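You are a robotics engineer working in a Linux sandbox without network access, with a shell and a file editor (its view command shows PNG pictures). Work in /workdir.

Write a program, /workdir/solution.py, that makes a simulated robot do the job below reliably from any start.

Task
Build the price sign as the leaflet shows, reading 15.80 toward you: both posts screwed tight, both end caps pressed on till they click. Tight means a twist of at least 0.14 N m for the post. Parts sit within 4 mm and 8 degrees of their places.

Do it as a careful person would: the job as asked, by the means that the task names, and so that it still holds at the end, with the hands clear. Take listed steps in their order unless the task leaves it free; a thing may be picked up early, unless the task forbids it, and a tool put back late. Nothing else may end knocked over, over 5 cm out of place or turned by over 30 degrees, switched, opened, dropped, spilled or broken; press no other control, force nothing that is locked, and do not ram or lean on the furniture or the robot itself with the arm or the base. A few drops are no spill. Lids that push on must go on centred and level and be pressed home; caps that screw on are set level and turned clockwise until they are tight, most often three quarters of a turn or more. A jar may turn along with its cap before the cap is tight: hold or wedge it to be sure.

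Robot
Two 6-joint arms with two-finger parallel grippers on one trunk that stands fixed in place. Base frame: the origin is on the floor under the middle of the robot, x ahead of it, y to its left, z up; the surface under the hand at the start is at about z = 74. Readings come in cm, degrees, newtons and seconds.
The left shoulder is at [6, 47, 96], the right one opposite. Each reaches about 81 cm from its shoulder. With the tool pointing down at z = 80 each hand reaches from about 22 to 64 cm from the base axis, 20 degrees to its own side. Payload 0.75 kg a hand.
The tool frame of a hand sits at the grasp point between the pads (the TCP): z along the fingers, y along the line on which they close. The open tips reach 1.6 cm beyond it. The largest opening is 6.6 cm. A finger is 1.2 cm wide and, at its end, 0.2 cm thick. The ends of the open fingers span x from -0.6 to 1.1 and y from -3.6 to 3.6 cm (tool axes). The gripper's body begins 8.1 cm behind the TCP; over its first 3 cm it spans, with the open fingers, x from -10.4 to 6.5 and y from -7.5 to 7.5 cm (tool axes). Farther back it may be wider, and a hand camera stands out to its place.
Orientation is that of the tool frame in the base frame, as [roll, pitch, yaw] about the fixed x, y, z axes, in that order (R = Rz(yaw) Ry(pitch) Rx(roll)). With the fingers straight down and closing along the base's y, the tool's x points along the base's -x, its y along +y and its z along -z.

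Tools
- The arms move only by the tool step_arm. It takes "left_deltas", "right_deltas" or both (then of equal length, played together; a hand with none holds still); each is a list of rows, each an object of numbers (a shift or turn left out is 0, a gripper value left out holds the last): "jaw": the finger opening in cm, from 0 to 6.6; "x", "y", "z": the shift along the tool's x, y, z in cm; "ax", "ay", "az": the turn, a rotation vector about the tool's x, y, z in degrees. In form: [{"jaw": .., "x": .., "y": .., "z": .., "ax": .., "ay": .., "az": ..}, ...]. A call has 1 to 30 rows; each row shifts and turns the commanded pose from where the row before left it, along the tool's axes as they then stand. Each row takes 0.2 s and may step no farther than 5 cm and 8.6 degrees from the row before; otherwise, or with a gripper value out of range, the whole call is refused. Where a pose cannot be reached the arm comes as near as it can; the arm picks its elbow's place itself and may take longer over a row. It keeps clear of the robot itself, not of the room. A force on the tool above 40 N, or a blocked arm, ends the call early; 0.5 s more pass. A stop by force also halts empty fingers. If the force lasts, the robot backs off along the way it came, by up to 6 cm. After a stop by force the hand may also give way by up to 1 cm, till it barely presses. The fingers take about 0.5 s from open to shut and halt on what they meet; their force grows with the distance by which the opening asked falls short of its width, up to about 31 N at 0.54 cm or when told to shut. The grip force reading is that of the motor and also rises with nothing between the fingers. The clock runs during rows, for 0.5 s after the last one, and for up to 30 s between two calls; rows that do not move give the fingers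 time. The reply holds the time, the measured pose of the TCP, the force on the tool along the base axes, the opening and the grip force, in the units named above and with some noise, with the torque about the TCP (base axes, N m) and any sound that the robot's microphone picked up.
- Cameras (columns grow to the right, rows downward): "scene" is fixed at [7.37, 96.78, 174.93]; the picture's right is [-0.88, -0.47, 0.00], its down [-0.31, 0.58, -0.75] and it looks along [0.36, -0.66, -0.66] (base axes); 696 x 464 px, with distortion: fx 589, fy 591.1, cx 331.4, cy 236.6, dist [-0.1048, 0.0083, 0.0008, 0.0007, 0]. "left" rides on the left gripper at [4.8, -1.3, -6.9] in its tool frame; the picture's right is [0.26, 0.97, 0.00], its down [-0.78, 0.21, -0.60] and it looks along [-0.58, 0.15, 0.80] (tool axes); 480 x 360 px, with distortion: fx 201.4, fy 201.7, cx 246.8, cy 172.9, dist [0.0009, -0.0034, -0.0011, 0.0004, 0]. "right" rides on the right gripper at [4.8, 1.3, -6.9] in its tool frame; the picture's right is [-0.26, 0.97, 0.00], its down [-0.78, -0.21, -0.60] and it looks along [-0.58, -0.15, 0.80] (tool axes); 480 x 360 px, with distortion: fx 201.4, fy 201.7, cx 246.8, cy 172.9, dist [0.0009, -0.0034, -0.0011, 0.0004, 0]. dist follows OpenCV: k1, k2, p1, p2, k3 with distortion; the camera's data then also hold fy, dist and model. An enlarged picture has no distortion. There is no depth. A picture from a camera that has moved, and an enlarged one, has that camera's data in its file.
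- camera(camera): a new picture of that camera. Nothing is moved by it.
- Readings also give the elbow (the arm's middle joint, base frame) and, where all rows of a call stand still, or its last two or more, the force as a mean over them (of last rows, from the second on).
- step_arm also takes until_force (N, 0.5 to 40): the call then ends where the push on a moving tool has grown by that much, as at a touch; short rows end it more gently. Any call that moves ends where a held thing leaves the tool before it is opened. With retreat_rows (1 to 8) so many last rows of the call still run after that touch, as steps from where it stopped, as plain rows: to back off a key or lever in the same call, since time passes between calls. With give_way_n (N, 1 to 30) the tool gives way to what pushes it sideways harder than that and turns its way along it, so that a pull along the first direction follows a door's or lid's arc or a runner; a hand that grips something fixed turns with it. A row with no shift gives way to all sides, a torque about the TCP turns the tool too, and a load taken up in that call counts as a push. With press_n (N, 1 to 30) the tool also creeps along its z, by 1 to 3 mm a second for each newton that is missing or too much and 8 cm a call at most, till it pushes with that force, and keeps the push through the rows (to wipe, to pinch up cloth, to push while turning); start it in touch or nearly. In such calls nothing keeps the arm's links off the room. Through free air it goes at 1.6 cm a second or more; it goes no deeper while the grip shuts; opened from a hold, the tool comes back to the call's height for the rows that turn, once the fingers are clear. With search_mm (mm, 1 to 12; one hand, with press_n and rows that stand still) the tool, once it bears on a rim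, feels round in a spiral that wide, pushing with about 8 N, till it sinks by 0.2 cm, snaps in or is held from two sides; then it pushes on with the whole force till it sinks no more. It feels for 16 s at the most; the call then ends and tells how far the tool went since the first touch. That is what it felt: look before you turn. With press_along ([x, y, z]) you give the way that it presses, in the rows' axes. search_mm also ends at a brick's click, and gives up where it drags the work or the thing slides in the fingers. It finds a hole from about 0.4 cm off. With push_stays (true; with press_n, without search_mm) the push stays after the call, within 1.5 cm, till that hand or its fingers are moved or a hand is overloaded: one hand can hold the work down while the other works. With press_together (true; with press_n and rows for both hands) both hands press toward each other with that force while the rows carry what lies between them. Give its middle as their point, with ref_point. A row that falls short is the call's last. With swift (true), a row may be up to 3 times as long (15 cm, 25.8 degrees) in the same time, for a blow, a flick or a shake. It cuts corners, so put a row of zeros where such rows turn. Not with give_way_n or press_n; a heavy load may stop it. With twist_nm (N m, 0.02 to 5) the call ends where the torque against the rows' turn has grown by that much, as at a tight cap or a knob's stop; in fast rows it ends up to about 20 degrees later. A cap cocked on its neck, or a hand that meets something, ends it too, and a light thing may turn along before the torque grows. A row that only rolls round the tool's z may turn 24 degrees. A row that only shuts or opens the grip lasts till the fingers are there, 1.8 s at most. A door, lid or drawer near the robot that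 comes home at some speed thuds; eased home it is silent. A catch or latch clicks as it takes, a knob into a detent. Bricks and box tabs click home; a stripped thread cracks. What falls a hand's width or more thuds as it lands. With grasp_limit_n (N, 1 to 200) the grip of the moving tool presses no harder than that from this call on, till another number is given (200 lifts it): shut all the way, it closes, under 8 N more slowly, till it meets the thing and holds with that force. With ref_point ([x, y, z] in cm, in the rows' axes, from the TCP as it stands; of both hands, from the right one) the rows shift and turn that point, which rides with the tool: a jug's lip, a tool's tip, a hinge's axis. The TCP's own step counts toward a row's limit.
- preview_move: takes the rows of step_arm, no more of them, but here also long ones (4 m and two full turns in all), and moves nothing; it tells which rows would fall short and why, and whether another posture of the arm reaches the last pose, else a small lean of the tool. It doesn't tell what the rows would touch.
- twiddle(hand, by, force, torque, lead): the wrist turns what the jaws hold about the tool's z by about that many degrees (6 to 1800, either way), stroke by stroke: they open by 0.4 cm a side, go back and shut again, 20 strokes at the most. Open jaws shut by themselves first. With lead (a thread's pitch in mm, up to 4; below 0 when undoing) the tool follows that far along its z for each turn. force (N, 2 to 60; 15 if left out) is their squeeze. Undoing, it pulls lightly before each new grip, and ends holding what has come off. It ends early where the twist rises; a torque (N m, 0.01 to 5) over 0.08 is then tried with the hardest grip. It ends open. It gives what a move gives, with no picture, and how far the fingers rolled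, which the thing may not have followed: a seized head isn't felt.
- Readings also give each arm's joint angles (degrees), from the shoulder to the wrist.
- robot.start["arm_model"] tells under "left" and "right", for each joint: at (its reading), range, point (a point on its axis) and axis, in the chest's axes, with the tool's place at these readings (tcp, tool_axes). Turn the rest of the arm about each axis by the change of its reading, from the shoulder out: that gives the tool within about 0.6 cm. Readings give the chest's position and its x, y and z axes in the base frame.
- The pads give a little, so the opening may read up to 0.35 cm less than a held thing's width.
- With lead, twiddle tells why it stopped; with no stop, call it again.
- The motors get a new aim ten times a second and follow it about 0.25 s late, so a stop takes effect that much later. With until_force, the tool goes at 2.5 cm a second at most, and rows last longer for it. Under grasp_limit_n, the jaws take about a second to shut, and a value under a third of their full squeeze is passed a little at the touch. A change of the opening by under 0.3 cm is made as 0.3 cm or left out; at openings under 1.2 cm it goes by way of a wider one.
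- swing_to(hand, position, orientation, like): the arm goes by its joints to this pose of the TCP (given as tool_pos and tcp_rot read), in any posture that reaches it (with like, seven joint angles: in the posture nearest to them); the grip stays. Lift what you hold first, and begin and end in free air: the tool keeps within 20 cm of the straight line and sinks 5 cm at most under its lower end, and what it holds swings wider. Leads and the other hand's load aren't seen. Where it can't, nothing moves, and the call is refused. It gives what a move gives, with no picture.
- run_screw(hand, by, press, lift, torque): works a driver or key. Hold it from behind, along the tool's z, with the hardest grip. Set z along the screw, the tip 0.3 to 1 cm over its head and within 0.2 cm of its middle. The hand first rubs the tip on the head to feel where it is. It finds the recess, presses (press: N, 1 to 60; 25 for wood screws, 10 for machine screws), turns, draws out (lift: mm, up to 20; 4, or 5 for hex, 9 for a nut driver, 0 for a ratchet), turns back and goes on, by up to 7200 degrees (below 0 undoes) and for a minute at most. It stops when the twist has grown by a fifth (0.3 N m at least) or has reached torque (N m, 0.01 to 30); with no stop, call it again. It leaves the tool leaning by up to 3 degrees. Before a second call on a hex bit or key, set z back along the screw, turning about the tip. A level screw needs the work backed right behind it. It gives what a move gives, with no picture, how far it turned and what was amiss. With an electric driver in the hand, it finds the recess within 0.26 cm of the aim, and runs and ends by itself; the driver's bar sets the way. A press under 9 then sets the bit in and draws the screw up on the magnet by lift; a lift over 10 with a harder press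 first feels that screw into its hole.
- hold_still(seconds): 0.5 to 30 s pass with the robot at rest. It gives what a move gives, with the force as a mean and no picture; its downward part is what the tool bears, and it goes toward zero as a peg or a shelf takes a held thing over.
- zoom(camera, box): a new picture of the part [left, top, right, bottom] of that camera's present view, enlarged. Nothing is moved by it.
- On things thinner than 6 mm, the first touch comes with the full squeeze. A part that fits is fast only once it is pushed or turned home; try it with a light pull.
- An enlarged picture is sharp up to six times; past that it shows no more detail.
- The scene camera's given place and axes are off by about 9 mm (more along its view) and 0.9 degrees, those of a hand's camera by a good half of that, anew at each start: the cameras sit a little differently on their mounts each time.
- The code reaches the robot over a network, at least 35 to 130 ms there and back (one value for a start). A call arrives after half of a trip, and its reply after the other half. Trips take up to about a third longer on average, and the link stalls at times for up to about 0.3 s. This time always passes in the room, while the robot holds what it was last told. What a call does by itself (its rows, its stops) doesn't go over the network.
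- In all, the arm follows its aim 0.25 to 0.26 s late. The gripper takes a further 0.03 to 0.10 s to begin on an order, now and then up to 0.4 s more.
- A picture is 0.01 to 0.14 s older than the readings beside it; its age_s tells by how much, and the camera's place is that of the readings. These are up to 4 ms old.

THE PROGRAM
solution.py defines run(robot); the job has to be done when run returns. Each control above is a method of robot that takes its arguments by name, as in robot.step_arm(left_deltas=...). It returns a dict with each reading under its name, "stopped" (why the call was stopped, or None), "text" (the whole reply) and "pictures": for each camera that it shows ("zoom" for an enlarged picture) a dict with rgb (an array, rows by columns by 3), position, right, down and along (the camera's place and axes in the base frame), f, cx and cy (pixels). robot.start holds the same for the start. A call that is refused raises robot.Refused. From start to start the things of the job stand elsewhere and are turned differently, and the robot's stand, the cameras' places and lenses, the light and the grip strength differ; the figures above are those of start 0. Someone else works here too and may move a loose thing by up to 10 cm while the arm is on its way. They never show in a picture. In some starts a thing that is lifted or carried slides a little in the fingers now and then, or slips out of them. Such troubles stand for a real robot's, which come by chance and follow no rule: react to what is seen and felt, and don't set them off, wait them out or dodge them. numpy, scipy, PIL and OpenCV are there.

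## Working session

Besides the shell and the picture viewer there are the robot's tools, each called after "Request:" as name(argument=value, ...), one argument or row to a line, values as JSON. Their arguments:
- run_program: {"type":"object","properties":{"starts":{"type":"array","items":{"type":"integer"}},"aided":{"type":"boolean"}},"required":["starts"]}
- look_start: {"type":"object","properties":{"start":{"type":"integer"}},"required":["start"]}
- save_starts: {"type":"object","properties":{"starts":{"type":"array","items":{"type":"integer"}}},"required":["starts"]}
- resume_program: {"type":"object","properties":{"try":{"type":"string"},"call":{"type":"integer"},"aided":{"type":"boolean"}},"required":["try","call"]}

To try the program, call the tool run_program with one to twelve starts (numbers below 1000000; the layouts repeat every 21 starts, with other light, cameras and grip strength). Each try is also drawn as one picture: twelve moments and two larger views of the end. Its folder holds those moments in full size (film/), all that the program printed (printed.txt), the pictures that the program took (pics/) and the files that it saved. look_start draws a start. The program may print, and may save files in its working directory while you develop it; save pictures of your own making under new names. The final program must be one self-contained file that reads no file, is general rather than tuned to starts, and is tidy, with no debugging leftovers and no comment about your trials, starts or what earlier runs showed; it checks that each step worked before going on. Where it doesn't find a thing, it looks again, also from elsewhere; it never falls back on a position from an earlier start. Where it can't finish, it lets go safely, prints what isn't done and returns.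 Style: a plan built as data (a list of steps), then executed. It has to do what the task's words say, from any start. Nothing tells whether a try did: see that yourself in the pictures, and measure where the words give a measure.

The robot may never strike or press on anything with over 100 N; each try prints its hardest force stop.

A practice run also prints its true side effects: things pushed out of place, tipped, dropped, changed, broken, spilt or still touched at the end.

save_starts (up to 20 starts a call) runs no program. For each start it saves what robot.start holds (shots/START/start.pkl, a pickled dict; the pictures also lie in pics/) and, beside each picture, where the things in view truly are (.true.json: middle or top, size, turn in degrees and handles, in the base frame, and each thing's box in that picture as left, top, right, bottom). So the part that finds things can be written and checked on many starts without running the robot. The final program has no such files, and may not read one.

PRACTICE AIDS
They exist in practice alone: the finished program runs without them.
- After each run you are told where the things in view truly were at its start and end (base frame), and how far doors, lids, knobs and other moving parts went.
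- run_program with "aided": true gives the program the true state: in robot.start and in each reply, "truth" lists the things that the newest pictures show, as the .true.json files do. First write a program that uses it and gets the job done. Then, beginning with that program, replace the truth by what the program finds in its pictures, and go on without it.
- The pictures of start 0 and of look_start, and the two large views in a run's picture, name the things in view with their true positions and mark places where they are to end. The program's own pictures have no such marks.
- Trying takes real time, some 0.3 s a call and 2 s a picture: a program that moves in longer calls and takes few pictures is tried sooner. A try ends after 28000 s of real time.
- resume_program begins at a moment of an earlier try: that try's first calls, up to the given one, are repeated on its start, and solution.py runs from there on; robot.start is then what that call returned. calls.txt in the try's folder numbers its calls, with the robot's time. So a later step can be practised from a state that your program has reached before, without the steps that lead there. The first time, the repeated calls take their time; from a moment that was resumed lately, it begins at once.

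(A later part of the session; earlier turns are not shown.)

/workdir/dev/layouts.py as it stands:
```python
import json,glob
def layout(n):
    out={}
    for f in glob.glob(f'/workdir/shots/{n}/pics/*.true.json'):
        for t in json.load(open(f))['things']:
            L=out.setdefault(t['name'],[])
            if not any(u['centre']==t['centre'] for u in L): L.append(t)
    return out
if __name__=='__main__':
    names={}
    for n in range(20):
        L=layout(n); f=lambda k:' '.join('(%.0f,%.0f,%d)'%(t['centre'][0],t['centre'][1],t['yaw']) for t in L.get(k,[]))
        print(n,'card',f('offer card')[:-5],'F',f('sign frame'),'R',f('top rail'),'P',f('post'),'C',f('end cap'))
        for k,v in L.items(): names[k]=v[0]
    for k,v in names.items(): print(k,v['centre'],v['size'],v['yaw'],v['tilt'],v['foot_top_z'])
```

```bash
cd /workdir && cat src/h_grasps.py src/j_skills.py
```

```text
from g_cell import *
import functools
from scipy.spatial import ConvexHull
# ---------------------------------------------------------------- ways to hold and move the parts

BACK_OFF, RISE, GAP = 4.0, 3.6, 1.6
Grasps = namedtuple('Grasps', 'tools openings costs')
Move = namedtuple('Move', 'cost arm tool opening grasp spin')


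class Kind:
    """A kind of part: its shape, the ways to hold it and the ways it can rest on the table.

    Each hold is (closing axis, width, points to pinch, how far the tips reach past them, cost); the tool may
    come at the point from any direction across the closing axis. Grasps that a symmetry of the part turns
    into each other form a family. A part that is hard to reach may be taken askew by one of the skews, about
    its x axis: it then turns as the fingers close.
    """

    def __init__(self, shape, holds, centre, symmetry=1, ups=(Z,), skews=()):
        self.shape, self.skews, self.spins = shape, skews, turn(Z, np.arange(symmetry) * 360 / symmetry)
        rows = []
        for closing, width, points, depth, cost in holds:
            spheres = hand_spheres(width + GAP)
            for point, sign, swing in itertools.product(points, (-1, 1), np.arange(0, 360, 7.5)):
                along = apply(turn(closing, swing), -X if closing[2] else -Z)
                T = pose(point + depth * along, np.c_[np.cross(sign * closing, along), sign * closing, along]) @ pose(-TIP)
                if (shape.distance(apply(T, spheres[:, :3])) - spheres[:, 3]).min() > 0:
                    rows.append((T, point, width, cost, np.cross(closing, point - centre)))
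        self.plain, self.points, widths, costs, levers = map(np.array, zip(*rows))
        self.family = np.repeat(np.arange(len(rows)), symmetry)
        self.widths, self.costs, self.tools = widths[self.family], costs[self.family], self.skewed(0)
        self.levers = (self.spins[:, :3, :3] @ levers[:, None, :, None]).reshape(-1, 3)
        self.rests = []
        for up in ups:
            R = aligning(up, Z)
            points = apply(R, np.vstack(shape.hulls))
            self.rests.append(pose(np.r_[-apply(R, shape.middle)[:2], -points[:, 2].min()]) @ R)

    def skewed(self, degrees):
        return (self.spins @ (about(self.points, turn(X, degrees)) @ self.plain)[:, None]).reshape(-1, 4, 4)

    def by_family(self, costs):
        return costs.reshape(*costs.shape[:-1], -1, len(self.spins)).min(-1)


def along_x(xs, z):
    return [np.array([x, 0, z]) for x in xs]


KINDS = {
    'post': Kind(POST, [(Y, 2.5, [z * Z for z in (1.6, 3.0, 4.2, 5.4, 6.8)], 0.65, 0), (Y, 2.5, [2.4 * Z, 5.8 * Z], 0.25, 2)],
                 4.1 * Z, 24, (Z, X), (15, 30, 42)),
    'cap': Kind(CAP, [(Y, 2.2, [1.1 * Z], 0.55, 0)], 1.1 * Z, 24, (Z, X, -Z)),
    'tile': Kind(TILE, [(Y, 1.0, along_x((-0.7, 0, 0.7), 5.0), 0.8, 0), (X, 3.6, [z * Z for z in (1.5, 3.1, 4.7)], 0.1, 1)],
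                 3.1 * Z, 1, (Z, Y, -Y, X, -X, -Z), (6,)),
    'frame': Kind(FRAME, [(Y, 2.8, along_x((-4.5, -2.5, -0.6, 1.5, 3.5), 1.2), 0.55, 0)], (-0.6, 0, 2.4), 1, (Z, Y, -Y), (8,)),
    'rail': Kind(RAIL, [(Y, 2.8, along_x((0, 2, 4, 6), 0.9), 0.4, 0)], 0.9 * Z, 2, (Z, Y), (8, 16)),
    'card': Kind(CARD, [(Y, 0.5, along_x((-3, 0, 3, 5.5, 7.5), 6.5), 0.6, 0)], 3.75 * Z, skews=(6, 10, 14, 18)),
}


class Part(Node):
    """A thing that gets carried."""

    def __init__(self, name, kind):
        super().__init__(name, shape=kind.shape)
        self.kind, self.seats = kind, {}


@functools.lru_cache
def hand_extremes(jaw):
    spheres = hand_spheres(jaw)
    return spheres[ConvexHull(spheres[:, :3]).vertices]


def berth(P):
    """How far a part with these points has to stay from where the hands work on the sign."""
    return 2.5 + 0.4 * (P[..., 2].max(-1) - TABLE)


def stations(T):
    """The tool's poses at a grasp, backed off from it, and lifted from it."""
    return np.stack([T, T @ pose(-BACK_OFF * Z), pose(RISE * Z) @ T])


def reach_costs(cell, kind, T, tools):
    """By arm and grasp: what it costs to hold a part at T; infinite where that is out of reach."""
    tools = T @ tools
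    lean, wrists = angle(tools[:, :3, 2], -Z), tools[:, :3, 3] - HAND * tools[:, :3, 2]
    fair = lean < 80
    for width in np.unique(kind.widths):
        chosen, spheres = np.flatnonzero(fair & (kind.widths == width)), hand_extremes(width + GAP)
        fair[chosen] = (tools[chosen, 2, :3] @ spheres[:, :3].T - spheres[:, 3]).min(1) + tools[chosen, 2, 3] > TABLE
    room = np.full((2, len(tools)), -1.0)
    for a, arm in enumerate(cell.arms):
        near = fair & (np.linalg.norm(wrists - arm.chain.shoulder, axis=1) < 61)
        room[a, near] = joint_room(arm.solve(stations(tools[near]))).min(0)
    comfort = 3 / (room.clip(0) + 1.5) + (lean / 40) ** 2 + (kind.levers @ T[2, :3] / 3) ** 2 + kind.costs
    return np.where(room > 0, comfort, np.inf)


def grasps_at(cell, part, T, among=True, crowded=True, skew=0):
    """The grasps of a part at T, with the nearness of other things in their costs if it is crowded there."""
    kind, slant = part.kind, np.radians(abs(skew))
    tools, openings = kind.skewed(skew), kind.widths / np.cos(slant) + 1.3 * np.tan(slant) + GAP
    costs = np.where(among, reach_costs(cell, kind, T, tools), np.inf)
    for (a, arm), opening, k in itertools.product(enumerate(cell.arms), np.unique(openings), range(3)):
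        chosen = np.flatnonzero(np.isfinite(costs[a]) & (openings == opening))
        if len(chosen):
            skip = [part, *cell.other(arm).bodies] + ([] if crowded else cell.things)
            gaps = cell.clearance(arm, arm.solve(stations(T @ tools[chosen])[k]), opening, skip=skip, tips=4.0)
            costs[a, chosen] += np.where(gaps > 0, 0.25 / (gaps.clip(0) + 0.15), np.inf)
    return Grasps(tools, openings, costs)


def grasps_now(cell, part):
    """The grasps of a part where it is, askew only if there is no good straight one."""
    kind, arm = part.kind, cell.holder(part)
    if arm is not None:
        costs = np.full((2, len(kind.tools)), np.inf)
        costs[cell.arms.index(arm), (((kind.tools - inv(part.T)) * (3, 3, 3, 1)) ** 2).sum((1, 2)).argmin()] = 0
        return Grasps(kind.tools, kind.widths + GAP, costs)
    best, least = None, np.inf
    for skew in (0, *(s * size for size in kind.skews for s in (1, -1))):
        risk = skew and 2 + 3 * abs(skew) / max(kind.skews)
        if risk + 2 < least:
            grasps = grasps_at(cell, part, part.world, skew=skew)
            if grasps.costs.min() + risk < least:
                best, least = grasps, grasps.costs.min() + risk
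    if best is None:
        raise Trouble(f'the {part.name} is out of reach')
    return best


def best_move(cell, kind, start, end):
    """The cheapest way to take a part by one of the grasps start and leave it by one of the grasps end."""
    total = kind.by_family(start.costs) + kind.by_family(end.costs)
    a, family = np.unravel_index(total.argmin(), total.shape)
    first, last = (np.where(kind.family == family, grasps.costs[a], np.inf).argmin() for grasps in (start, end))
    return Move(total.min(), cell.arms[a], start.tools[first], start.openings[first], first,
                kind.tools[last] @ inv(kind.tools[first]))


def free_spots(cell, part, zone, count):
    """Poses in which a part could rest on the table; what each costs to pass through, and to stay in."""
    table, draw = cell.table, cell.random
    T = (pose(draw.uniform((24, -56, TABLE), (60, 56, TABLE), (30 * count, 3))) @ turn(Z, draw.uniform(0, 360, 30 * count))
         @ draw.choice(part.kind.rests + part.kind.rests[:1], 30 * count))
    P = part.shape.footing @ T[:, :3, :3].transpose(0, 2, 1) + T[:, None, :3, 3]
    room, edge, aside = (table.at(distances, P).min(1) for distances in
                         (table.from_outlines(cell.outlines(part)), table.from_edge, table.from_outlines(zone)))
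    good = np.flatnonzero((room > 2.5) & (edge > 3))[:count]
    staying = np.where(aside > berth(P) + 1.5, 4 * (1 - soft(aside, 3, 10)), np.inf)
    return T[good], 3 + 8 / room[good] + 4 / edge[good] + angle(T[good, 2, :3], Z) / 60, staying[good]


def best_stop(cell, part, start, end, zone):
    """The first stop on the cheapest way over spots on the table to one of the grasps end: cost, pose and move."""
    kind = part.kind
    spots, passing, staying = free_spots(cell, part, zone, 300)
    holds = np.array([kind.by_family(reach_costs(cell, kind, T, kind.tools)) for T in spots]).reshape(len(spots), -1)
    first, last, checked = kind.by_family(start.costs).ravel(), kind.by_family(end.costs).ravel(), {}
    for _ in spots:
        rest = passing + staying + (holds + last).min(1)
        for _ in range(3):
            rest = np.minimum(rest, passing + (holds + (holds + rest[:, None]).min(0)).min(1))
        total = rest + (holds + first).min(1)
        k = total.argmin()
        if np.isinf(total[k]):
            break
        if k in checked:
            move = best_move(cell, kind, start, checked[k])
            return total[k], spots[k], move
        checked[k] = grasps_at(cell, part, spots[k])
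        holds[k] = kind.by_family(checked[k].costs).ravel()
    return np.inf, None, None
from i_find import *
# ---------------------------------------------------------------- handling the parts

Place = namedtuple('Place', 'parent T depth rest', defaults=[0.0])
IN_HAND = slack((0.1, 0.01, 0.1), (0.2, 1.5, 0.2))


class Lost(Trouble):
    """A part is not where it was believed to be."""

    def __init__(self, part):
        super().__init__(f'the {part.name} is not where it was')
        self.part = part


class Handler(Surveyor):
    """Picks parts up, puts them down and seats them."""

    def calibrate(self, arm):
        """Shows an arm's camera its own fingers, and known things from several sides."""
        self.park(self.other(arm))
        landmarks = sorted((body for body in (self.base, self.rack, self.frame, self.rail, self.stand) if body in self.things),
                           key=lambda body: np.linalg.norm(body.middle - arm.chain.shoulder))[:3]
        taken = []
        for body, distance in zip(itertools.cycle(landmarks), (34, 28, 24, 22, 22, 22)):
            q, lean, _ = self.vantages(arm, body.middle, distance)
            if not len(q):
                continue
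            novelty = np.linalg.norm((q[:, None] - taken) * (1, 1, 1, 0.7, 0.7, 0.5), axis=2).min(1) if taken else -np.abs(q[:, 5])
            taken.append(q[np.argmax(novelty - lean)])
            self.go(arm, taken[-1], OPEN)
            if len(taken) == 1:
                for jaw in (4.0, OPEN):
                    arm.grip(jaw)
                    fit(self.belief, self.picture(arm.camera, apply(arm.tool.world, TIP), 2 + jaw / 4, False), arm.tips, [])
            self.look(arm.camera)
            arm.margin = max(arm.margin - 1, 2)
        arm.margin = 0.0

    def confirm(self, view, part, spread, axes=None):
        """Finds a part in a view, allowing for ever larger shifts; returns how well it then agrees."""
        before, best, kept = self.belief.save(), -1.0, None
        for k in (1, 4, 12):
            self.belief.restore(before)
            self.belief.loosen(part, k * spread, axes)
            mark = self.take_in(view).get(part, 0.0)
            if kept is None or mark > max(best + 0.1, 0.5):
                best, kept = mark, self.belief.save()
            if best > 0.7:
                break
        self.belief.restore(kept)
        return best

    def check_lying(self, arm, part, point=None, radius=0.0):
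        view = self.picture(arm.camera, point, radius)
        spread = slack(0.1, 1.0) * ON_TABLE if part.parent is None else slack(0.02, 0.4)
        if self.confirm(view, part, spread, pose(part.middle)) < 0.45:
            raise Lost(part)

    def check_held(self, arm, point=None, radius=0.0):
        part = arm.held
        if arm.jaw < arm.grip_width - 0.3:
            raise Lost(part)
        if self.confirm(self.picture(arm.camera, point, radius), part, IN_HAND, arm.tool.world) < 0.35:
            raise Trouble(f'the {part.name} has shifted in the fingers')

    def reach(self, part, move):
        """Brings the open fingers round a part."""
        arm = move.arm

        def tool(back):
            return part.world @ move.tool @ pose(-back * Z)

        self.park(self.other(arm))
        self.go(arm, arm.solve(tool(BACK_OFF)), move.opening)
        self.check_lying(arm, part)
        arm.glide(tool(1.8))
        self.check_lying(arm, part, tool(0)[:3, 3], 5)
        arm.glide(tool(0))
        arm.settle(tool(0), 0.12, 0.12)

    def pick(self, part, move):
        arm, kind = move.arm, part.kind
        if arm.held is part:
            return
        self.reach(part, move)
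        skew = apart(move.tool, kind.tools[move.grasp])[1]
        arm.grip(0, grasp_limit_n=200)
        log('   jaw', arm.jaw, kind.widths[move.grasp], 'lean', angle(arm.tool.world[:3, 2], -Z), 'skew', skew)
        if not -0.45 < arm.jaw - kind.widths[move.grasp] < 0.25 + skew / 30:
            self.withdraw(arm, move.opening)
            raise Lost(part)
        arm.held, arm.grip_width = part, min(arm.jaw, kind.widths[move.grasp])
        self.belief.attach(part, arm.tool)
        part.T = part.T @ move.tool @ inv(kind.tools[move.grasp])
        self.belief.loosen(part, slack((0.03 + skew / 100, 0.3, 0.03 + skew / 100), (4, 0.5 + skew / 10, 4)), arm.tool.world)
        self.belief.constrain(part, arm.tool, arm.tool.world @ inv(kind.tools[move.grasp]), arm.tool.world,
                              slack((np.inf, 0.03, np.inf), (0.5, np.inf, 0.5)))
        arm.glide(pose(RISE * Z) @ arm.tool.world)
        self.check_held(arm)

    def withdraw(self, arm, opening):
        """Opens the fingers and draws them back."""
        arm.grip(min(opening, OPEN))
        for way in (arm.tool.world @ pose(-BACK_OFF * Z), pose(BACK_OFF * Z) @ arm.tool.world):
            if joint_room(arm.line(way)).min() > -4:
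                return arm.glide(way)

    def let_go(self, arm, T, parent, spread):
        """Leaves the held part, which is to come to rest at T, and looks at it."""
        part, arm.held = arm.held, None
        self.belief.attach(part, parent)
        self.belief.loosen(part, slack(0.3, 3))
        self.belief.constrain(part, parent, T, pose(part.middle), spread)
        self.withdraw(arm, arm.grip_width + GAP + 0.2)
        self.check_lying(arm, part)

    def bring_over(self, arm, goal, height):
        """Takes the held part to so high over its goal, which is a function; returns the tool's pose by height."""
        def above(h):
            return pose(h * Z) @ goal() @ inv(arm.held.T)

        if joint_room(arm.solve(np.array([above(RISE), above(0)]))).min() < -3:
            raise Trouble(f'the {arm.held.name} cannot be brought there as it is held')
        self.go(arm, arm.solve(above(RISE + 0.5)))
        self.check_held(arm)
        arm.glide(above(height))
        return above

    def recover(self):
        """After trouble: sees what the hands still hold, gets them clear and finds what is missing."""
        for arm in self.arms:
            arm.anchor()
            if arm.held is not None:
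                arm.grip(0)
                if arm.jaw < arm.grip_width - 0.3:
                    self.lose(arm.held)
            if self.clearance(arm, arm.q, arm.jaw, self.load_of(arm))[0] < 1:
                if arm.held is None:
                    self.withdraw(arm, arm.jaw + 1)
                elif joint_room(arm.line(pose(RISE * Z) @ arm.tool.world)).min() > -4:
                    arm.glide(pose(RISE * Z) @ arm.tool.world)
        self.survey()

    def put(self, arm, spot):
        """Sets the held part down on the table."""
        above = self.bring_over(arm, lambda: spot, 1.0)
        self.check_held(arm)
        arm.glide(above(0.3))
        arm.settle(above(0.3), 0.2, 0.3)
        arm.glide(above(-0.3))
        spot = pose((arm.held.middle - apply(spot, arm.held.shape.middle)) * (1, 1, 0)) @ spot
        self.let_go(arm, spot, None, slack((0.3, 0.3, 0.005), (0.05, 0.05, 5)))

    def press(self, arm, force, **options):
        """Pushes straight down with the tool; returns the reply."""
        reply = arm.step([{}] * 8, press_n=force, press_along=(-Z @ arm.tool.world[:3, :3]).tolist(), **options)
        arm.anchor()
        return reply

    def sink(self, arm, drop):
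        """Lowers the tool by so many cm, or until it is held up."""
        start = arm.tool.world
        for step in np.linspace(0, drop, int(drop / 0.55) + 2)[1:]:
            arm.nudge(pose(-step * Z) @ start, 1.0)
            if start[2, 3] - arm.tool.at[2] < step - 0.55:
                break

    def lower(self, arm, place, spin):
        """Guides the held part into its place, feeling for it if it catches."""
        part = arm.held

        def goal():
            return place.parent.world @ place.T @ spin

        def height():
            return part.at[2] - goal()[2, 3] - place.rest

        def seated():
            self.check_held(arm)
            log('   at', twist(inv(goal()) @ part.world) * [1, 1, 1, 57, 57, 57], arm.force)
            return height() < 0.25

        above = self.bring_over(arm, goal, place.depth + 1.0)
        mouth, span = goal()[:3, 3] + place.depth * Z, part.shape.span
        for _ in range(4):
            self.look(self.scene, mouth, 5 + span / 2)
            self.check_held(arm, mouth, 4 + span / 4)
            arm.settle(above(place.depth + 0.6), 0.1, 0.25, 2)
            self.check_held(arm, mouth, 4 + span / 4)
            arm.settle(above(place.depth + 0.3), 0.06, 0.25, 3)
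            self.sink(arm, height() + 0.3)
            if seated():
                return
            self.press(arm, 7, search_mm=3)
            if seated():
                return
            arm.glide(pose((place.depth + 1.0 - height() - place.rest) * Z) @ arm.tool.world)
        raise Trouble(f'the {part.name} does not go into its place')


# ---------------------------------------------------------------- drawing the base within reach

WORK = pose((38, 3, TABLE)) @ turn(Z, -90)
FRICTION_RADIUS, STUD_OPENING = 10.0, 1.9


def towed(T, stud, shift):
    """The poses through which the base slides when one of its studs is drawn along a straight line."""
    poses, count = [T], int(np.linalg.norm(shift) / 0.7) + 1
    for _ in range(count):
        along, across = (shift @ poses[-1][:3, :2]) / count
        across /= 1 + (STUD_X / FRICTION_RADIUS) ** 2
        half = turn(Z, np.degrees(stud[0] * across / FRICTION_RADIUS ** 2) / 2)
        poses.append(poses[-1] @ half @ pose((along, across, 0)) @ half)
    return poses


def stud_grips(point, way):
    """Tool poses that pinch a stud at a point so that a pad, and not friction, draws it that way; and their costs."""
    off, flip, slope, tilt = np.array(list(itertools.product((0, -12, 12, -24, 24), (0, 180), (0, -12, 12, -24, 24),
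                                                             range(-50, 60, 10))), float).T
    R = turn(Z, np.degrees(np.arctan2(way[1], way[0])) + off + flip - 90) @ turn(X, slope) @ turn(Y, tilt) @ DOWN
    lift = 0.15 + 1.0 * np.abs(R[:, 2, 1]) + 0.55 * np.abs(R[:, 2, 0])
    tips = point + lift[:, None] * Z + 0.5 * R[:, :3, 2] * (1, 1, 0)
    return pose(tips) @ R @ pose(-TIP), (off / 16) ** 2 + (slope / 13) ** 2 + (tilt / 35) ** 2


def next_pull(cell, base, failed):
    """The pull on a stud that takes the base nearest to where the work is done: arm, stud, tool pose and shift."""
    table, goal = cell.table, apply(WORK, STUDS)
    room = np.minimum(table.from_outlines(cell.outlines(base)), table.from_edge)
    least = min(1.5, table.at(room, apply(base.world, BASE.skin)).min())

    def miss(T):
        return np.linalg.norm(apply(T, STUDS) - goal) + 0.25 * max(apart(T, WORK)[1] - 25, 0)

    options = []
    for (stud, target), swerve, share in itertools.product(zip(STUDS, goal), (0, -20, 20, -45, 45), (1, 0.75, 0.5, 0.3, 0.15)):
        shift = apply(turn(Z, swerve), target - apply(base.world, stud))
        shift *= share * min(1, 14 / np.linalg.norm(shift))
        poses = towed(base.world, stud, shift)
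        if miss(poses[-1]) < miss(base.world) - 0.3 and min(table.at(room, apply(T, BASE.skin)).min() for T in poses) >= least:
            options.append((miss(poses[-1]), stud, shift))
    best = (np.inf, None)
    for left, stud, shift in sorted(options, key=lambda option: option[0]):
        tools, costs = stud_grips(apply(base.world, stud), shift)
        path = np.array([pose(s * shift) @ tools for s in np.linspace(0, 1, 6)] + [tools @ pose(-BACK_OFF * Z)])
        for arm in cell.arms if left < best[0] else ():
            q = arm.solve(path)
            room_left = joint_room(q).min(0)
            outward = unit(shift) @ unit((tools[0, :3, 3] - arm.chain.shoulder) * (1, 1, 0))
            effort = 5 * max(outward + 0.3, 0) + 5 * failed.count((arm, stud[0]))
            total = np.where(room_left > 0, left + effort + 1.5 * costs + 6 / (room_left.clip(0) + 1.5) + 6 * (45 / q[0, :, 2]) ** 2, np.inf)
            for k in np.argsort(total)[:25]:
                if total[k] < best[0] and cell.clearance(arm, q[:, k], STUD_OPENING, skip=[base, *cell.other(arm).bodies]).min() > 0.6:
                    best = (total[k], (arm, stud, tools[k], shift))
    if best[1] is None:
        raise Trouble('no way is found to draw the base nearer')
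    return best[1]
```

```bash
cd /workdir && cat src/k_job.py dev/drive.py dev/dbg.py dev/ed.py
```

```text
from j_skills import *
# ---------------------------------------------------------------- the job

PRICE, PITCH = '15.80', 0.125
Step = namedtuple('Step', 'title action arguments', defaults=[()])
FROM_ABOVE = (KINDS['post'].tools[:, 2, 2] < -0.999) & (KINDS['post'].tools[:, 2, 3] > 7)


class Builder(Handler):
    """The steps of the job."""

    def lane(self):
        """The part of the table over which the base has yet to slide, and where the sign is built."""
        return [np.vstack([apply(T, BASE.skin) for T in (self.base.world, WORK)])]

    def in_lane(self, part):
        P = apply(part.world, part.shape.skin)
        return self.holder(part) or part.parent is None and self.table.at(self.table.from_outlines(self.lane()), P).min() < berth(P)

    def stage(self, part, end, clear):
        """Moves a part over the table until one move takes it to one of the grasps end; returns that move."""
        for _ in range(5):
            start = grasps_now(self, part)
            direct, in_way = best_move(self, part.kind, start, end), clear and self.in_lane(part)
            if direct.cost < 7 and not in_way:
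                return direct
            cost, spot, move = best_stop(self, part, start, end, self.lane() if clear else [])
            if direct.cost <= cost and np.isfinite(direct.cost) and not in_way:
                return direct
            if move is None:
                break
            self.pick(part, move)
            self.put(move.arm, spot @ move.spin)
        raise Trouble(f'no way is found to bring the {part.name} to its place')

    def make_ready(self, part, T):
        """Clears a part out of the base's lane, to where it can be taken to the pose T on the base."""
        self.stage(part, grasps_at(self, part, WORK @ T, FROM_ABOVE if part.shape is POST else True, False), True)

    def pull(self, arm, stud, tool, shift):
        """Pinches a stud and draws it along, the command leading by as much as the arm gives."""
        base = self.base
        tool = inv(base.world) @ tool
        self.park(self.other(arm))
        self.go(arm, arm.solve(base.world @ tool @ pose(-BACK_OFF * Z)), STUD_OPENING)
        self.check_lying(arm, base)
        arm.glide(base.world @ tool @ pose(-1.8 * Z))
        self.check_lying(arm, base, apply(base.world, stud), 6)
        arm.glide(base.world @ tool)
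        arm.settle(base.world @ tool, 0.15, 0.1)
        arm.grip(0)
        start, gripped, count = base.world, arm.tool.world, int(np.linalg.norm(shift) / 3.5) + 1
        out = (gripped[:3, 3] - arm.chain.shoulder) * (1, 1, 0)
        radial, sideways = unit(shift) @ unit(out), np.cross(Z, out) / 32
        lead = (unit(shift) @ sideways) * sideways + radial * (1.1 * unit(out) + 0.5 * Z) + 0.1 * Z
        moved = np.zeros(3)
        try:
            for goal in np.arange(1, count + 1)[:, None] / count * shift:
                if 0.45 < arm.jaw < 1.3:
                    arm.glide(pose(goal + lead) @ gripped, 0.4)
                    moved = arm.tool.at - gripped[:3, 3]
                    lead = np.clip(lead + 0.7 * (goal - moved), (-5, -5, -0.8), (5, 5, 0.6))
                    log('   drag', moved - goal, lead, arm.force, arm.jaw)
        except Trouble:
            moved = arm.tool.at - gripped[:3, 3]
        base.T = towed(start, stud, moved * (1, 1, 0))[-1]
        self.belief.loosen(base, slack(0.3, 2.0) * ON_TABLE)
        arm.anchor()
        self.withdraw(arm, STUD_OPENING)
        predicted = base.world
        self.check_lying(arm, base)
        log('  pull', arm.side, stud[0], shift, 'pred err', twist(inv(predicted) @ base.world) * [1, 1, 1, 57, 57, 57], base.at, heading(base.world))

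    def draw_base(self):
        failed = []
        for pulls in range(14):
            distance, turned = apart(self.base.world, WORK)
            if distance < 2 + pulls / 6 and turned < 3 + pulls / 3:
                return
            before, (arm, stud, tool, shift) = self.base.world, next_pull(self, self.base, failed)
            self.pull(arm, stud, tool, shift)
            failed = failed + [(arm, stud[0])] if apart(before, self.base.world)[0] < 0.5 else []
        raise Trouble('the base could not be drawn within reach')

    def seat(self, part, place):
        """Fetches a part and lowers it into its place; returns the arm and the pose that the part has there."""
        end = grasps_at(self, part, place.parent.world @ place.T, FROM_ABOVE if part.shape is POST else True)
        move = self.stage(part, end, False)
        self.pick(part, move)
        part.seats[place.parent] = place.T
        self.lower(move.arm, place, move.spin)
        return move.arm, place.T @ move.spin

    @staticmethod
    def sits(part, place, within=0.3):
        return (part.parent is place.parent and np.linalg.norm(part.T[:3, 3] - place.T[:3, 3]) < within
                and angle(part.T[:3, 2], Z) < 5)

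    def insert(self, part, place):
        if not self.sits(part, place):
            arm, T = self.seat(part, place)
            self.let_go(arm, place.parent.world @ T, place.parent, slack((0.1, 0.05, 0.03), (1, 0.2, 0.3)))
            log('   sits', twist(inv(T) @ part.T) * [1, 1, 1, 57, 57, 57])
        if not self.sits(part, place):
            raise Trouble(f'the {part.name} does not sit in its place')

    def stroke(self, arm, post, squeeze, count, resisted):
        """Grips a post on its stud and turns it by up to count times 30 degrees; returns whether it resisted."""
        arm.grip(0, grasp_limit_n=squeeze)
        rise, twists = post.T[2, 3] - BASE_TOP, [0.0, 0.0]
        while len(twists) < count + 2 and arm.jaw > 2 and not (rise < 0.12 and min(twists[-2:]) > resisted):
            reply = arm.step([{'az': 15, 'z': PITCH / 24}] * 2)
            twists.append(reply[arm.side + '_torque'][2])
            rise -= PITCH / 12
        log('   stroke h %.2f' % (post.T[2, 3] - BASE_TOP), arm.jaw, twists[2:], arm.q[5].round(), arm.force)
        arm.grip(3.6, grasp_limit_n=200)
        post.T = pose((BASE_TOP + max(rise, 0) - post.T[2, 3]) * Z) @ post.T
        return min(twists[-2:]) > resisted

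    def wind_back(self, arm, post):
        """Centres the open fingers on a post with the wrist wound back; returns how high the post stands."""
        arm.anchor()
        q = arm.solve(pose(post.at + 7.6 * Z) @ turn(Z, np.arange(0, 360, 5.0)) @ DOWN)
        q = q[np.abs(q[:, 5] - 155 * arm.chain.sign).argmin()]
        arm.follow([q])
        if self.confirm(self.picture(arm.camera), post, slack((0, 0, 0.1))) < 0.35:
            raise Lost(post)
        arm.settle(pose(post.at + 7.6 * Z, arm.frames(q)[2][:3, :3]), 0.1, 0.2)
        return post.T[2, 3] - BASE_TOP

    def set_on_stud(self, post, place):
        """Leaves an open hand round the top of a post that stands on its stud; returns the arm."""
        if self.sits(post, place, 0.8):
            grasps = grasps_at(self, post, post.world, FROM_ABOVE)
            move = best_move(self, post.kind, grasps, grasps)
            self.reach(post, move)
            return move.arm
        arm, T = self.seat(post, place)
        seat, arm.held = place.parent.world @ T, None
        self.belief.attach(post, place.parent)
        self.belief.loosen(post, slack(0.3, 3))
        self.belief.constrain(post, place.parent, seat, seat, slack((0.02, 0.02, np.inf), (0.3, 0.3, np.inf)))
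        arm.grip(3.6)
        return arm

    def screw(self, post, place):
        """Turns a post on its stud until it is down and the fingers slip on it in a firm grip."""
        arm, snug = self.set_on_stud(post, place), False
        for _ in range(12):
            height = self.wind_back(arm, post)
            if snug and height < 0.15 and self.stroke(arm, post, 22, 3, 0.2):
                arm.anchor()
                return self.withdraw(arm, 3.6)
            snug = snug and height < 0.15 or self.stroke(arm, post, 15, 10, 0.16) or height < 0.06
        raise Trouble(f'the {post.name} does not come tight')

    def press_on(self, cap, place):
        """Sets a cap on its pin and presses ever harder until it clicks."""
        arm, T = self.seat(cap, place)
        for force in (8, 14, 20, 26):
            reply = self.press(arm, force)
            self.check_held(arm)
            log('   pressed', force, twist(inv(place.parent.world @ T) @ cap.world) * [1, 1, 1, 57, 57, 57], twist(self.frame.T) * [1, 1, 1, 57, 57, 57], list(reply))
            if 'click' in reply['text']:
                break
        self.let_go(arm, place.parent.world @ T, place.parent, slack((0.03, 0.03, 0.2), (0.5, 0.5, 5)))
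        log('   cap', cap.T[:3, 3])
        if 'click' not in reply['text']:
            raise Trouble(f'the {cap.name} did not click')

    def plan(self):
        base, frame = self.base, self.frame
        posts = [(part, Place(base, pose(stud), 1.1, 0.5)) for part, stud in zip(self.posts, STUDS)]
        framing = frame, Place(base, pose((BASE_TOP + POST_TOP) * Z), 1.6)
        tiles = [(self.tiles[sign], Place(frame, pose((x, 0, BEAM_TOP)), 1.4)) for sign, x in zip(PRICE, SLOT_X)]
        railing = self.rail, Place(frame, pose(UPRIGHT_TOP * Z), 2.6)
        caps = [(part, Place(frame, pose((s * PIN_X, 0, UPRIGHT_TOP + RAIL_TOP)), 1.2, 0.4)) for part, s in zip(self.caps, (-1, 1))]
        offer = self.card, Place(frame, pose((UPRIGHT_TOP + RAIL_TOP) * Z), 1.4)
        return [Step('find the large things', self.sight_table),
                *(Step(f'calibrate the {arm.side} arm', self.calibrate, (arm,)) for arm in self.arms),
                Step('find all parts', self.take_stock),
                Step('read the tiles', self.read_tiles),
                *(Step(f'lay the {part.name} ready', self.make_ready, (part, place.T if place.parent is base else framing[1].T @ place.T))
                  for part, place in [*caps, *posts, framing, railing]),
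                Step('draw the base within reach', self.draw_base),
                *(Step(f'screw the {job[0].name} tight', self.screw, job) for job in posts),
                *(Step(f'seat the {job[0].name}', self.insert, job) for job in [framing, *tiles, railing]),
                *(Step(f'press the {job[0].name} on', self.press_on, job) for job in caps),
                Step('seat the card', self.insert, offer)]

    def attempt(self, step, tries=6):
        """Carries out a step, anew after any trouble; returns whether it worked."""
        for again in range(tries):
            try:
                if again:
                    self.recover()
                step.action(*step.arguments)
                return True
            except (Trouble, self.robot.Refused) as trouble:
                print(f'Trying to {step.title}: {trouble}')
                log('!! TROUBLE', step.title, ':', str(trouble)[:200])
                if isinstance(trouble, Lost):
                    self.lose(trouble.part)
        return False
from dbg import *
from k_job import *
import glob, traceback, builtins
from layouts import layout
NAMES={'frame':'sign frame','rail':'top rail','post':'post','cap':'end cap','base':'sign base','card':'offer card'}
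def compare(c,robot):
    """belief against the truth seen so far"""
    out=[]
    for t in c.things:
        key=NAMES.get(t.name.split()[-1]) if t.name!='card stand' else None
        L=[u for u in robot.truth if u['name']==key]
        if L:
            u=min(L,key=lambda u:np.linalg.norm(u['centre'][:2]-t.middle[:2]))
            out.append('%s(%.0f,%.0f h%.0f up%.1f) d%.1f y%.0f'%(t.name,*t.middle[:2],heading(t.world) if t.shape is not POST else np.degrees(np.arctan2(t.world[1,2],t.world[0,2])),t.world[2,2],np.linalg.norm(u['centre'][:2]-t.middle[:2]),u['yaw']))
    log('   cmp','; '.join(out),'MISSING' if c.missing else '',[m.name for m in c.missing] or '')
def drive(robot,state=None,until=99,trace=False,hook=None):
    robot=Spy(robot); instrument(Cell); t0=time.time()
    if trace: trace_moves()
    if state: c=load_state(glob.glob('/workdir/runs/%s*/%s.pkl'%state)[0],robot)
    else: c=Builder(robot); c.k=0
    try:
        for step in c.plan()[c.k:until]:
            log('##',c.k,step.title,'call',robot.n,'cpu %.0f'%time.process_time(),'wall %.0f'%(time.time()-t0))
            if not c.attempt(step): log('!! GAVE UP'); print('GAVE UP',step.title); break
            c.k+=1; save_state(c,f's{c.k}')
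            if c.k in(1,4) and robot.start.get('truth'):
                robot.camera(camera='scene'); compare(c,robot)
            if hook: hook(c)
        for a in c.arms: c.park(a)
        robot.camera(camera='scene')
        for t in robot.truth: log(t['name'],t['centre'],t['yaw'],t['tilt'],t['foot_top_z'])
    except Exception: log('!! CRASH',traceback.format_exc()[-900:]); print('CRASH'); save_state(c,'exit')
    log('## end','call',robot.n,'cpu %.0f'%time.process_time(),'wall %.0f'%(time.time()-t0))
    return c
"""development helpers: logging, overlays, truth"""
import sys, pickle, os, time
sys.path.insert(0,'/workdir/src')
from g_cell import *
from PIL import Image
np.set_printoptions(precision=2,suppress=True,linewidth=200)
LOG=[None]
def log(*a):
    if LOG[0] is None: LOG[0]=open('log.txt','a')
    print(*a,file=LOG[0],flush=True)
def overlay(view, bodies, others=None, k=2, gain=190):
    img=np.clip((view.raw.clip(0)**0.75)*gain,0,255).astype(np.uint8)
    img=cv2.resize(img,None,fx=k,fy=k,interpolation=cv2.INTER_CUBIC)
    if view.blind.any():
        cs,_=cv2.findContours(cv2.resize(view.blind,None,fx=k,fy=k,interpolation=cv2.INTER_NEAREST),cv2.RETR_LIST,cv2.CHAIN_APPROX_SIMPLE)
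        cv2.drawContours(img,cs,-1,(90,90,255),1)
    bodies=[b for b in bodies if view.shows(b)]
    for b in bodies:
        p=Edges(view,b,bodies if others is None else others,gap=5,most=2000)
        for uv,o in zip(p.uv,p.outer):
            x,y=(uv+0.5)*k-0.5
            cv2.circle(img,(int(round(x*8)),int(round(y*8))),8,(0,255,0) if o else (0,255,255),-1,cv2.LINE_AA,3)
    return img
def sheet(imgs, cols, out='/tmp/m.png', scale=1):
    h=max(i.shape[0] for i in imgs); w=max(i.shape[1] for i in imgs); rows=(len(imgs)+cols-1)//cols
    W=np.zeros((h*rows,w*cols,3),np.uint8)
    for j,i in enumerate(imgs): W[(j//cols)*h:(j//cols)*h+i.shape[0],(j%cols)*w:(j%cols)*w+i.shape[1]]=i
    if scale!=1: W=cv2.resize(W,None,fx=scale,fy=scale,interpolation=cv2.INTER_AREA)
    Image.fromarray(W).save(out)
class Spy:
    """wraps the robot: counts calls, keeps the last reply"""
    def __init__(s,robot): s.robot=robot; s.start=robot.start; s.Refused=robot.Refused; s.n=0; s.last=robot.start; s.truth={}
    def __getattr__(s,name):
        f=getattr(s.robot,name)
        def g(**kw):
            s.n+=1; r=f(**kw); s.last=r
            if r.get('truth'): s.truth=r['truth']
            if r.get('stopped') or name in ('twiddle',) or 'press_n' in kw or 'heard' in r.get('text','') or r.get('sound'):
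                log(f'  [{s.n} {name}]', {k:v for k,v in kw.items() if 'deltas' not in k}, (r.get('stopped') or '')[:90], '|', [l for l in r['text'].split('\n') if not l.startswith(('left','right','chest','stopped'))])
            return r
        return g
NV=[0]
def instrument(cls):
    old=cls.take_in
    def take_in(self,view):
        t=time.time(); marks=old(self,view); NV[0]+=1
        os.makedirs('v',exist_ok=True)
        Image.fromarray(overlay(view,self.things,k=1)).save(f'v/{NV[0]:03d}.jpg',quality=90)
        log(f'  v{NV[0]:03d} [{self.robot.n}] {view.camera.name} f{view.f:.0f} %.1fs'%(time.time()-t),' '.join(f'{b.name}:{m:.2f}' for b,m in marks.items() if m<0.75 or b.parent in [a.tool for a in self.arms]),'(%d)'%len(marks))
        return marks
    cls.take_in=take_in

import builtins; builtins.log=log
def save_state(c,name):
    r=c.robot; n=r.n; c.robot=None
    for a in c.arms: a.robot=None
    import io
    class P(pickle.Pickler):
        def persistent_id(self,o): return SHARED.get(id(o))
    with open(f'{name}.pkl','wb') as f: P(f).dump((n,c))
    c.robot=r
    for a in c.arms: a.robot=r
    log(f'== saved {name} at call {n}')
def shared():
    import h_grasps as H
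    d={k:v for k,v in vars(H).items() if isinstance(v,H.Shape)}; d.update({'K'+k:v for k,v in H.KINDS.items()}); return d
class _S(dict):
    def get(s,i):
        if not s: s.update({id(v):k for k,v in shared().items()})
        return dict.get(s,i)
SHARED=_S()
def load_state(path,robot=None):
    d=shared()
    class U(pickle.Unpickler):
        def persistent_load(self,k): return d[k]
    n,c=U(open(path,'rb')).load(); c.robot=robot
    for a in c.arms: a.robot=robot
    if robot is not None: robot.n=n
    return c
def trace_moves():
    old=Arm.nudge
    def nudge(s,T,*a):
        b=s.tool.at-T[:3,3]; old(s,T,*a); log(f'     nudge [{s.robot.n}]',b,'->',s.tool.at-T[:3,3],'%.1f deg'%apart(T,s.tool.world)[1],'F',s.force)
    Arm.nudge=nudge
    og=Arm.glide
    def glide(s,T,*a):
        og(s,T,*a); log(f'     glide [{s.robot.n}]',s.tool.at-T[:3,3],'%.1f deg'%apart(T,s.tool.world)[1],'F',s.force)
    Arm.glide=glide
def sub(path, old, new, count=1):
    path='/workdir/src/'+path if '/' not in path else path
    s=open(path).read(); assert old in s, (path, old[:70]); open(path,'w').write(s.replace(old,new,count))
def cut(path, start, end, new):
    path='/workdir/src/'+path if '/' not in path else path
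    s=open(path).read(); i=s.index(start); j=s.index(end,i) if end else len(s); open(path,'w').write(s[:i]+new+s[j:])
```

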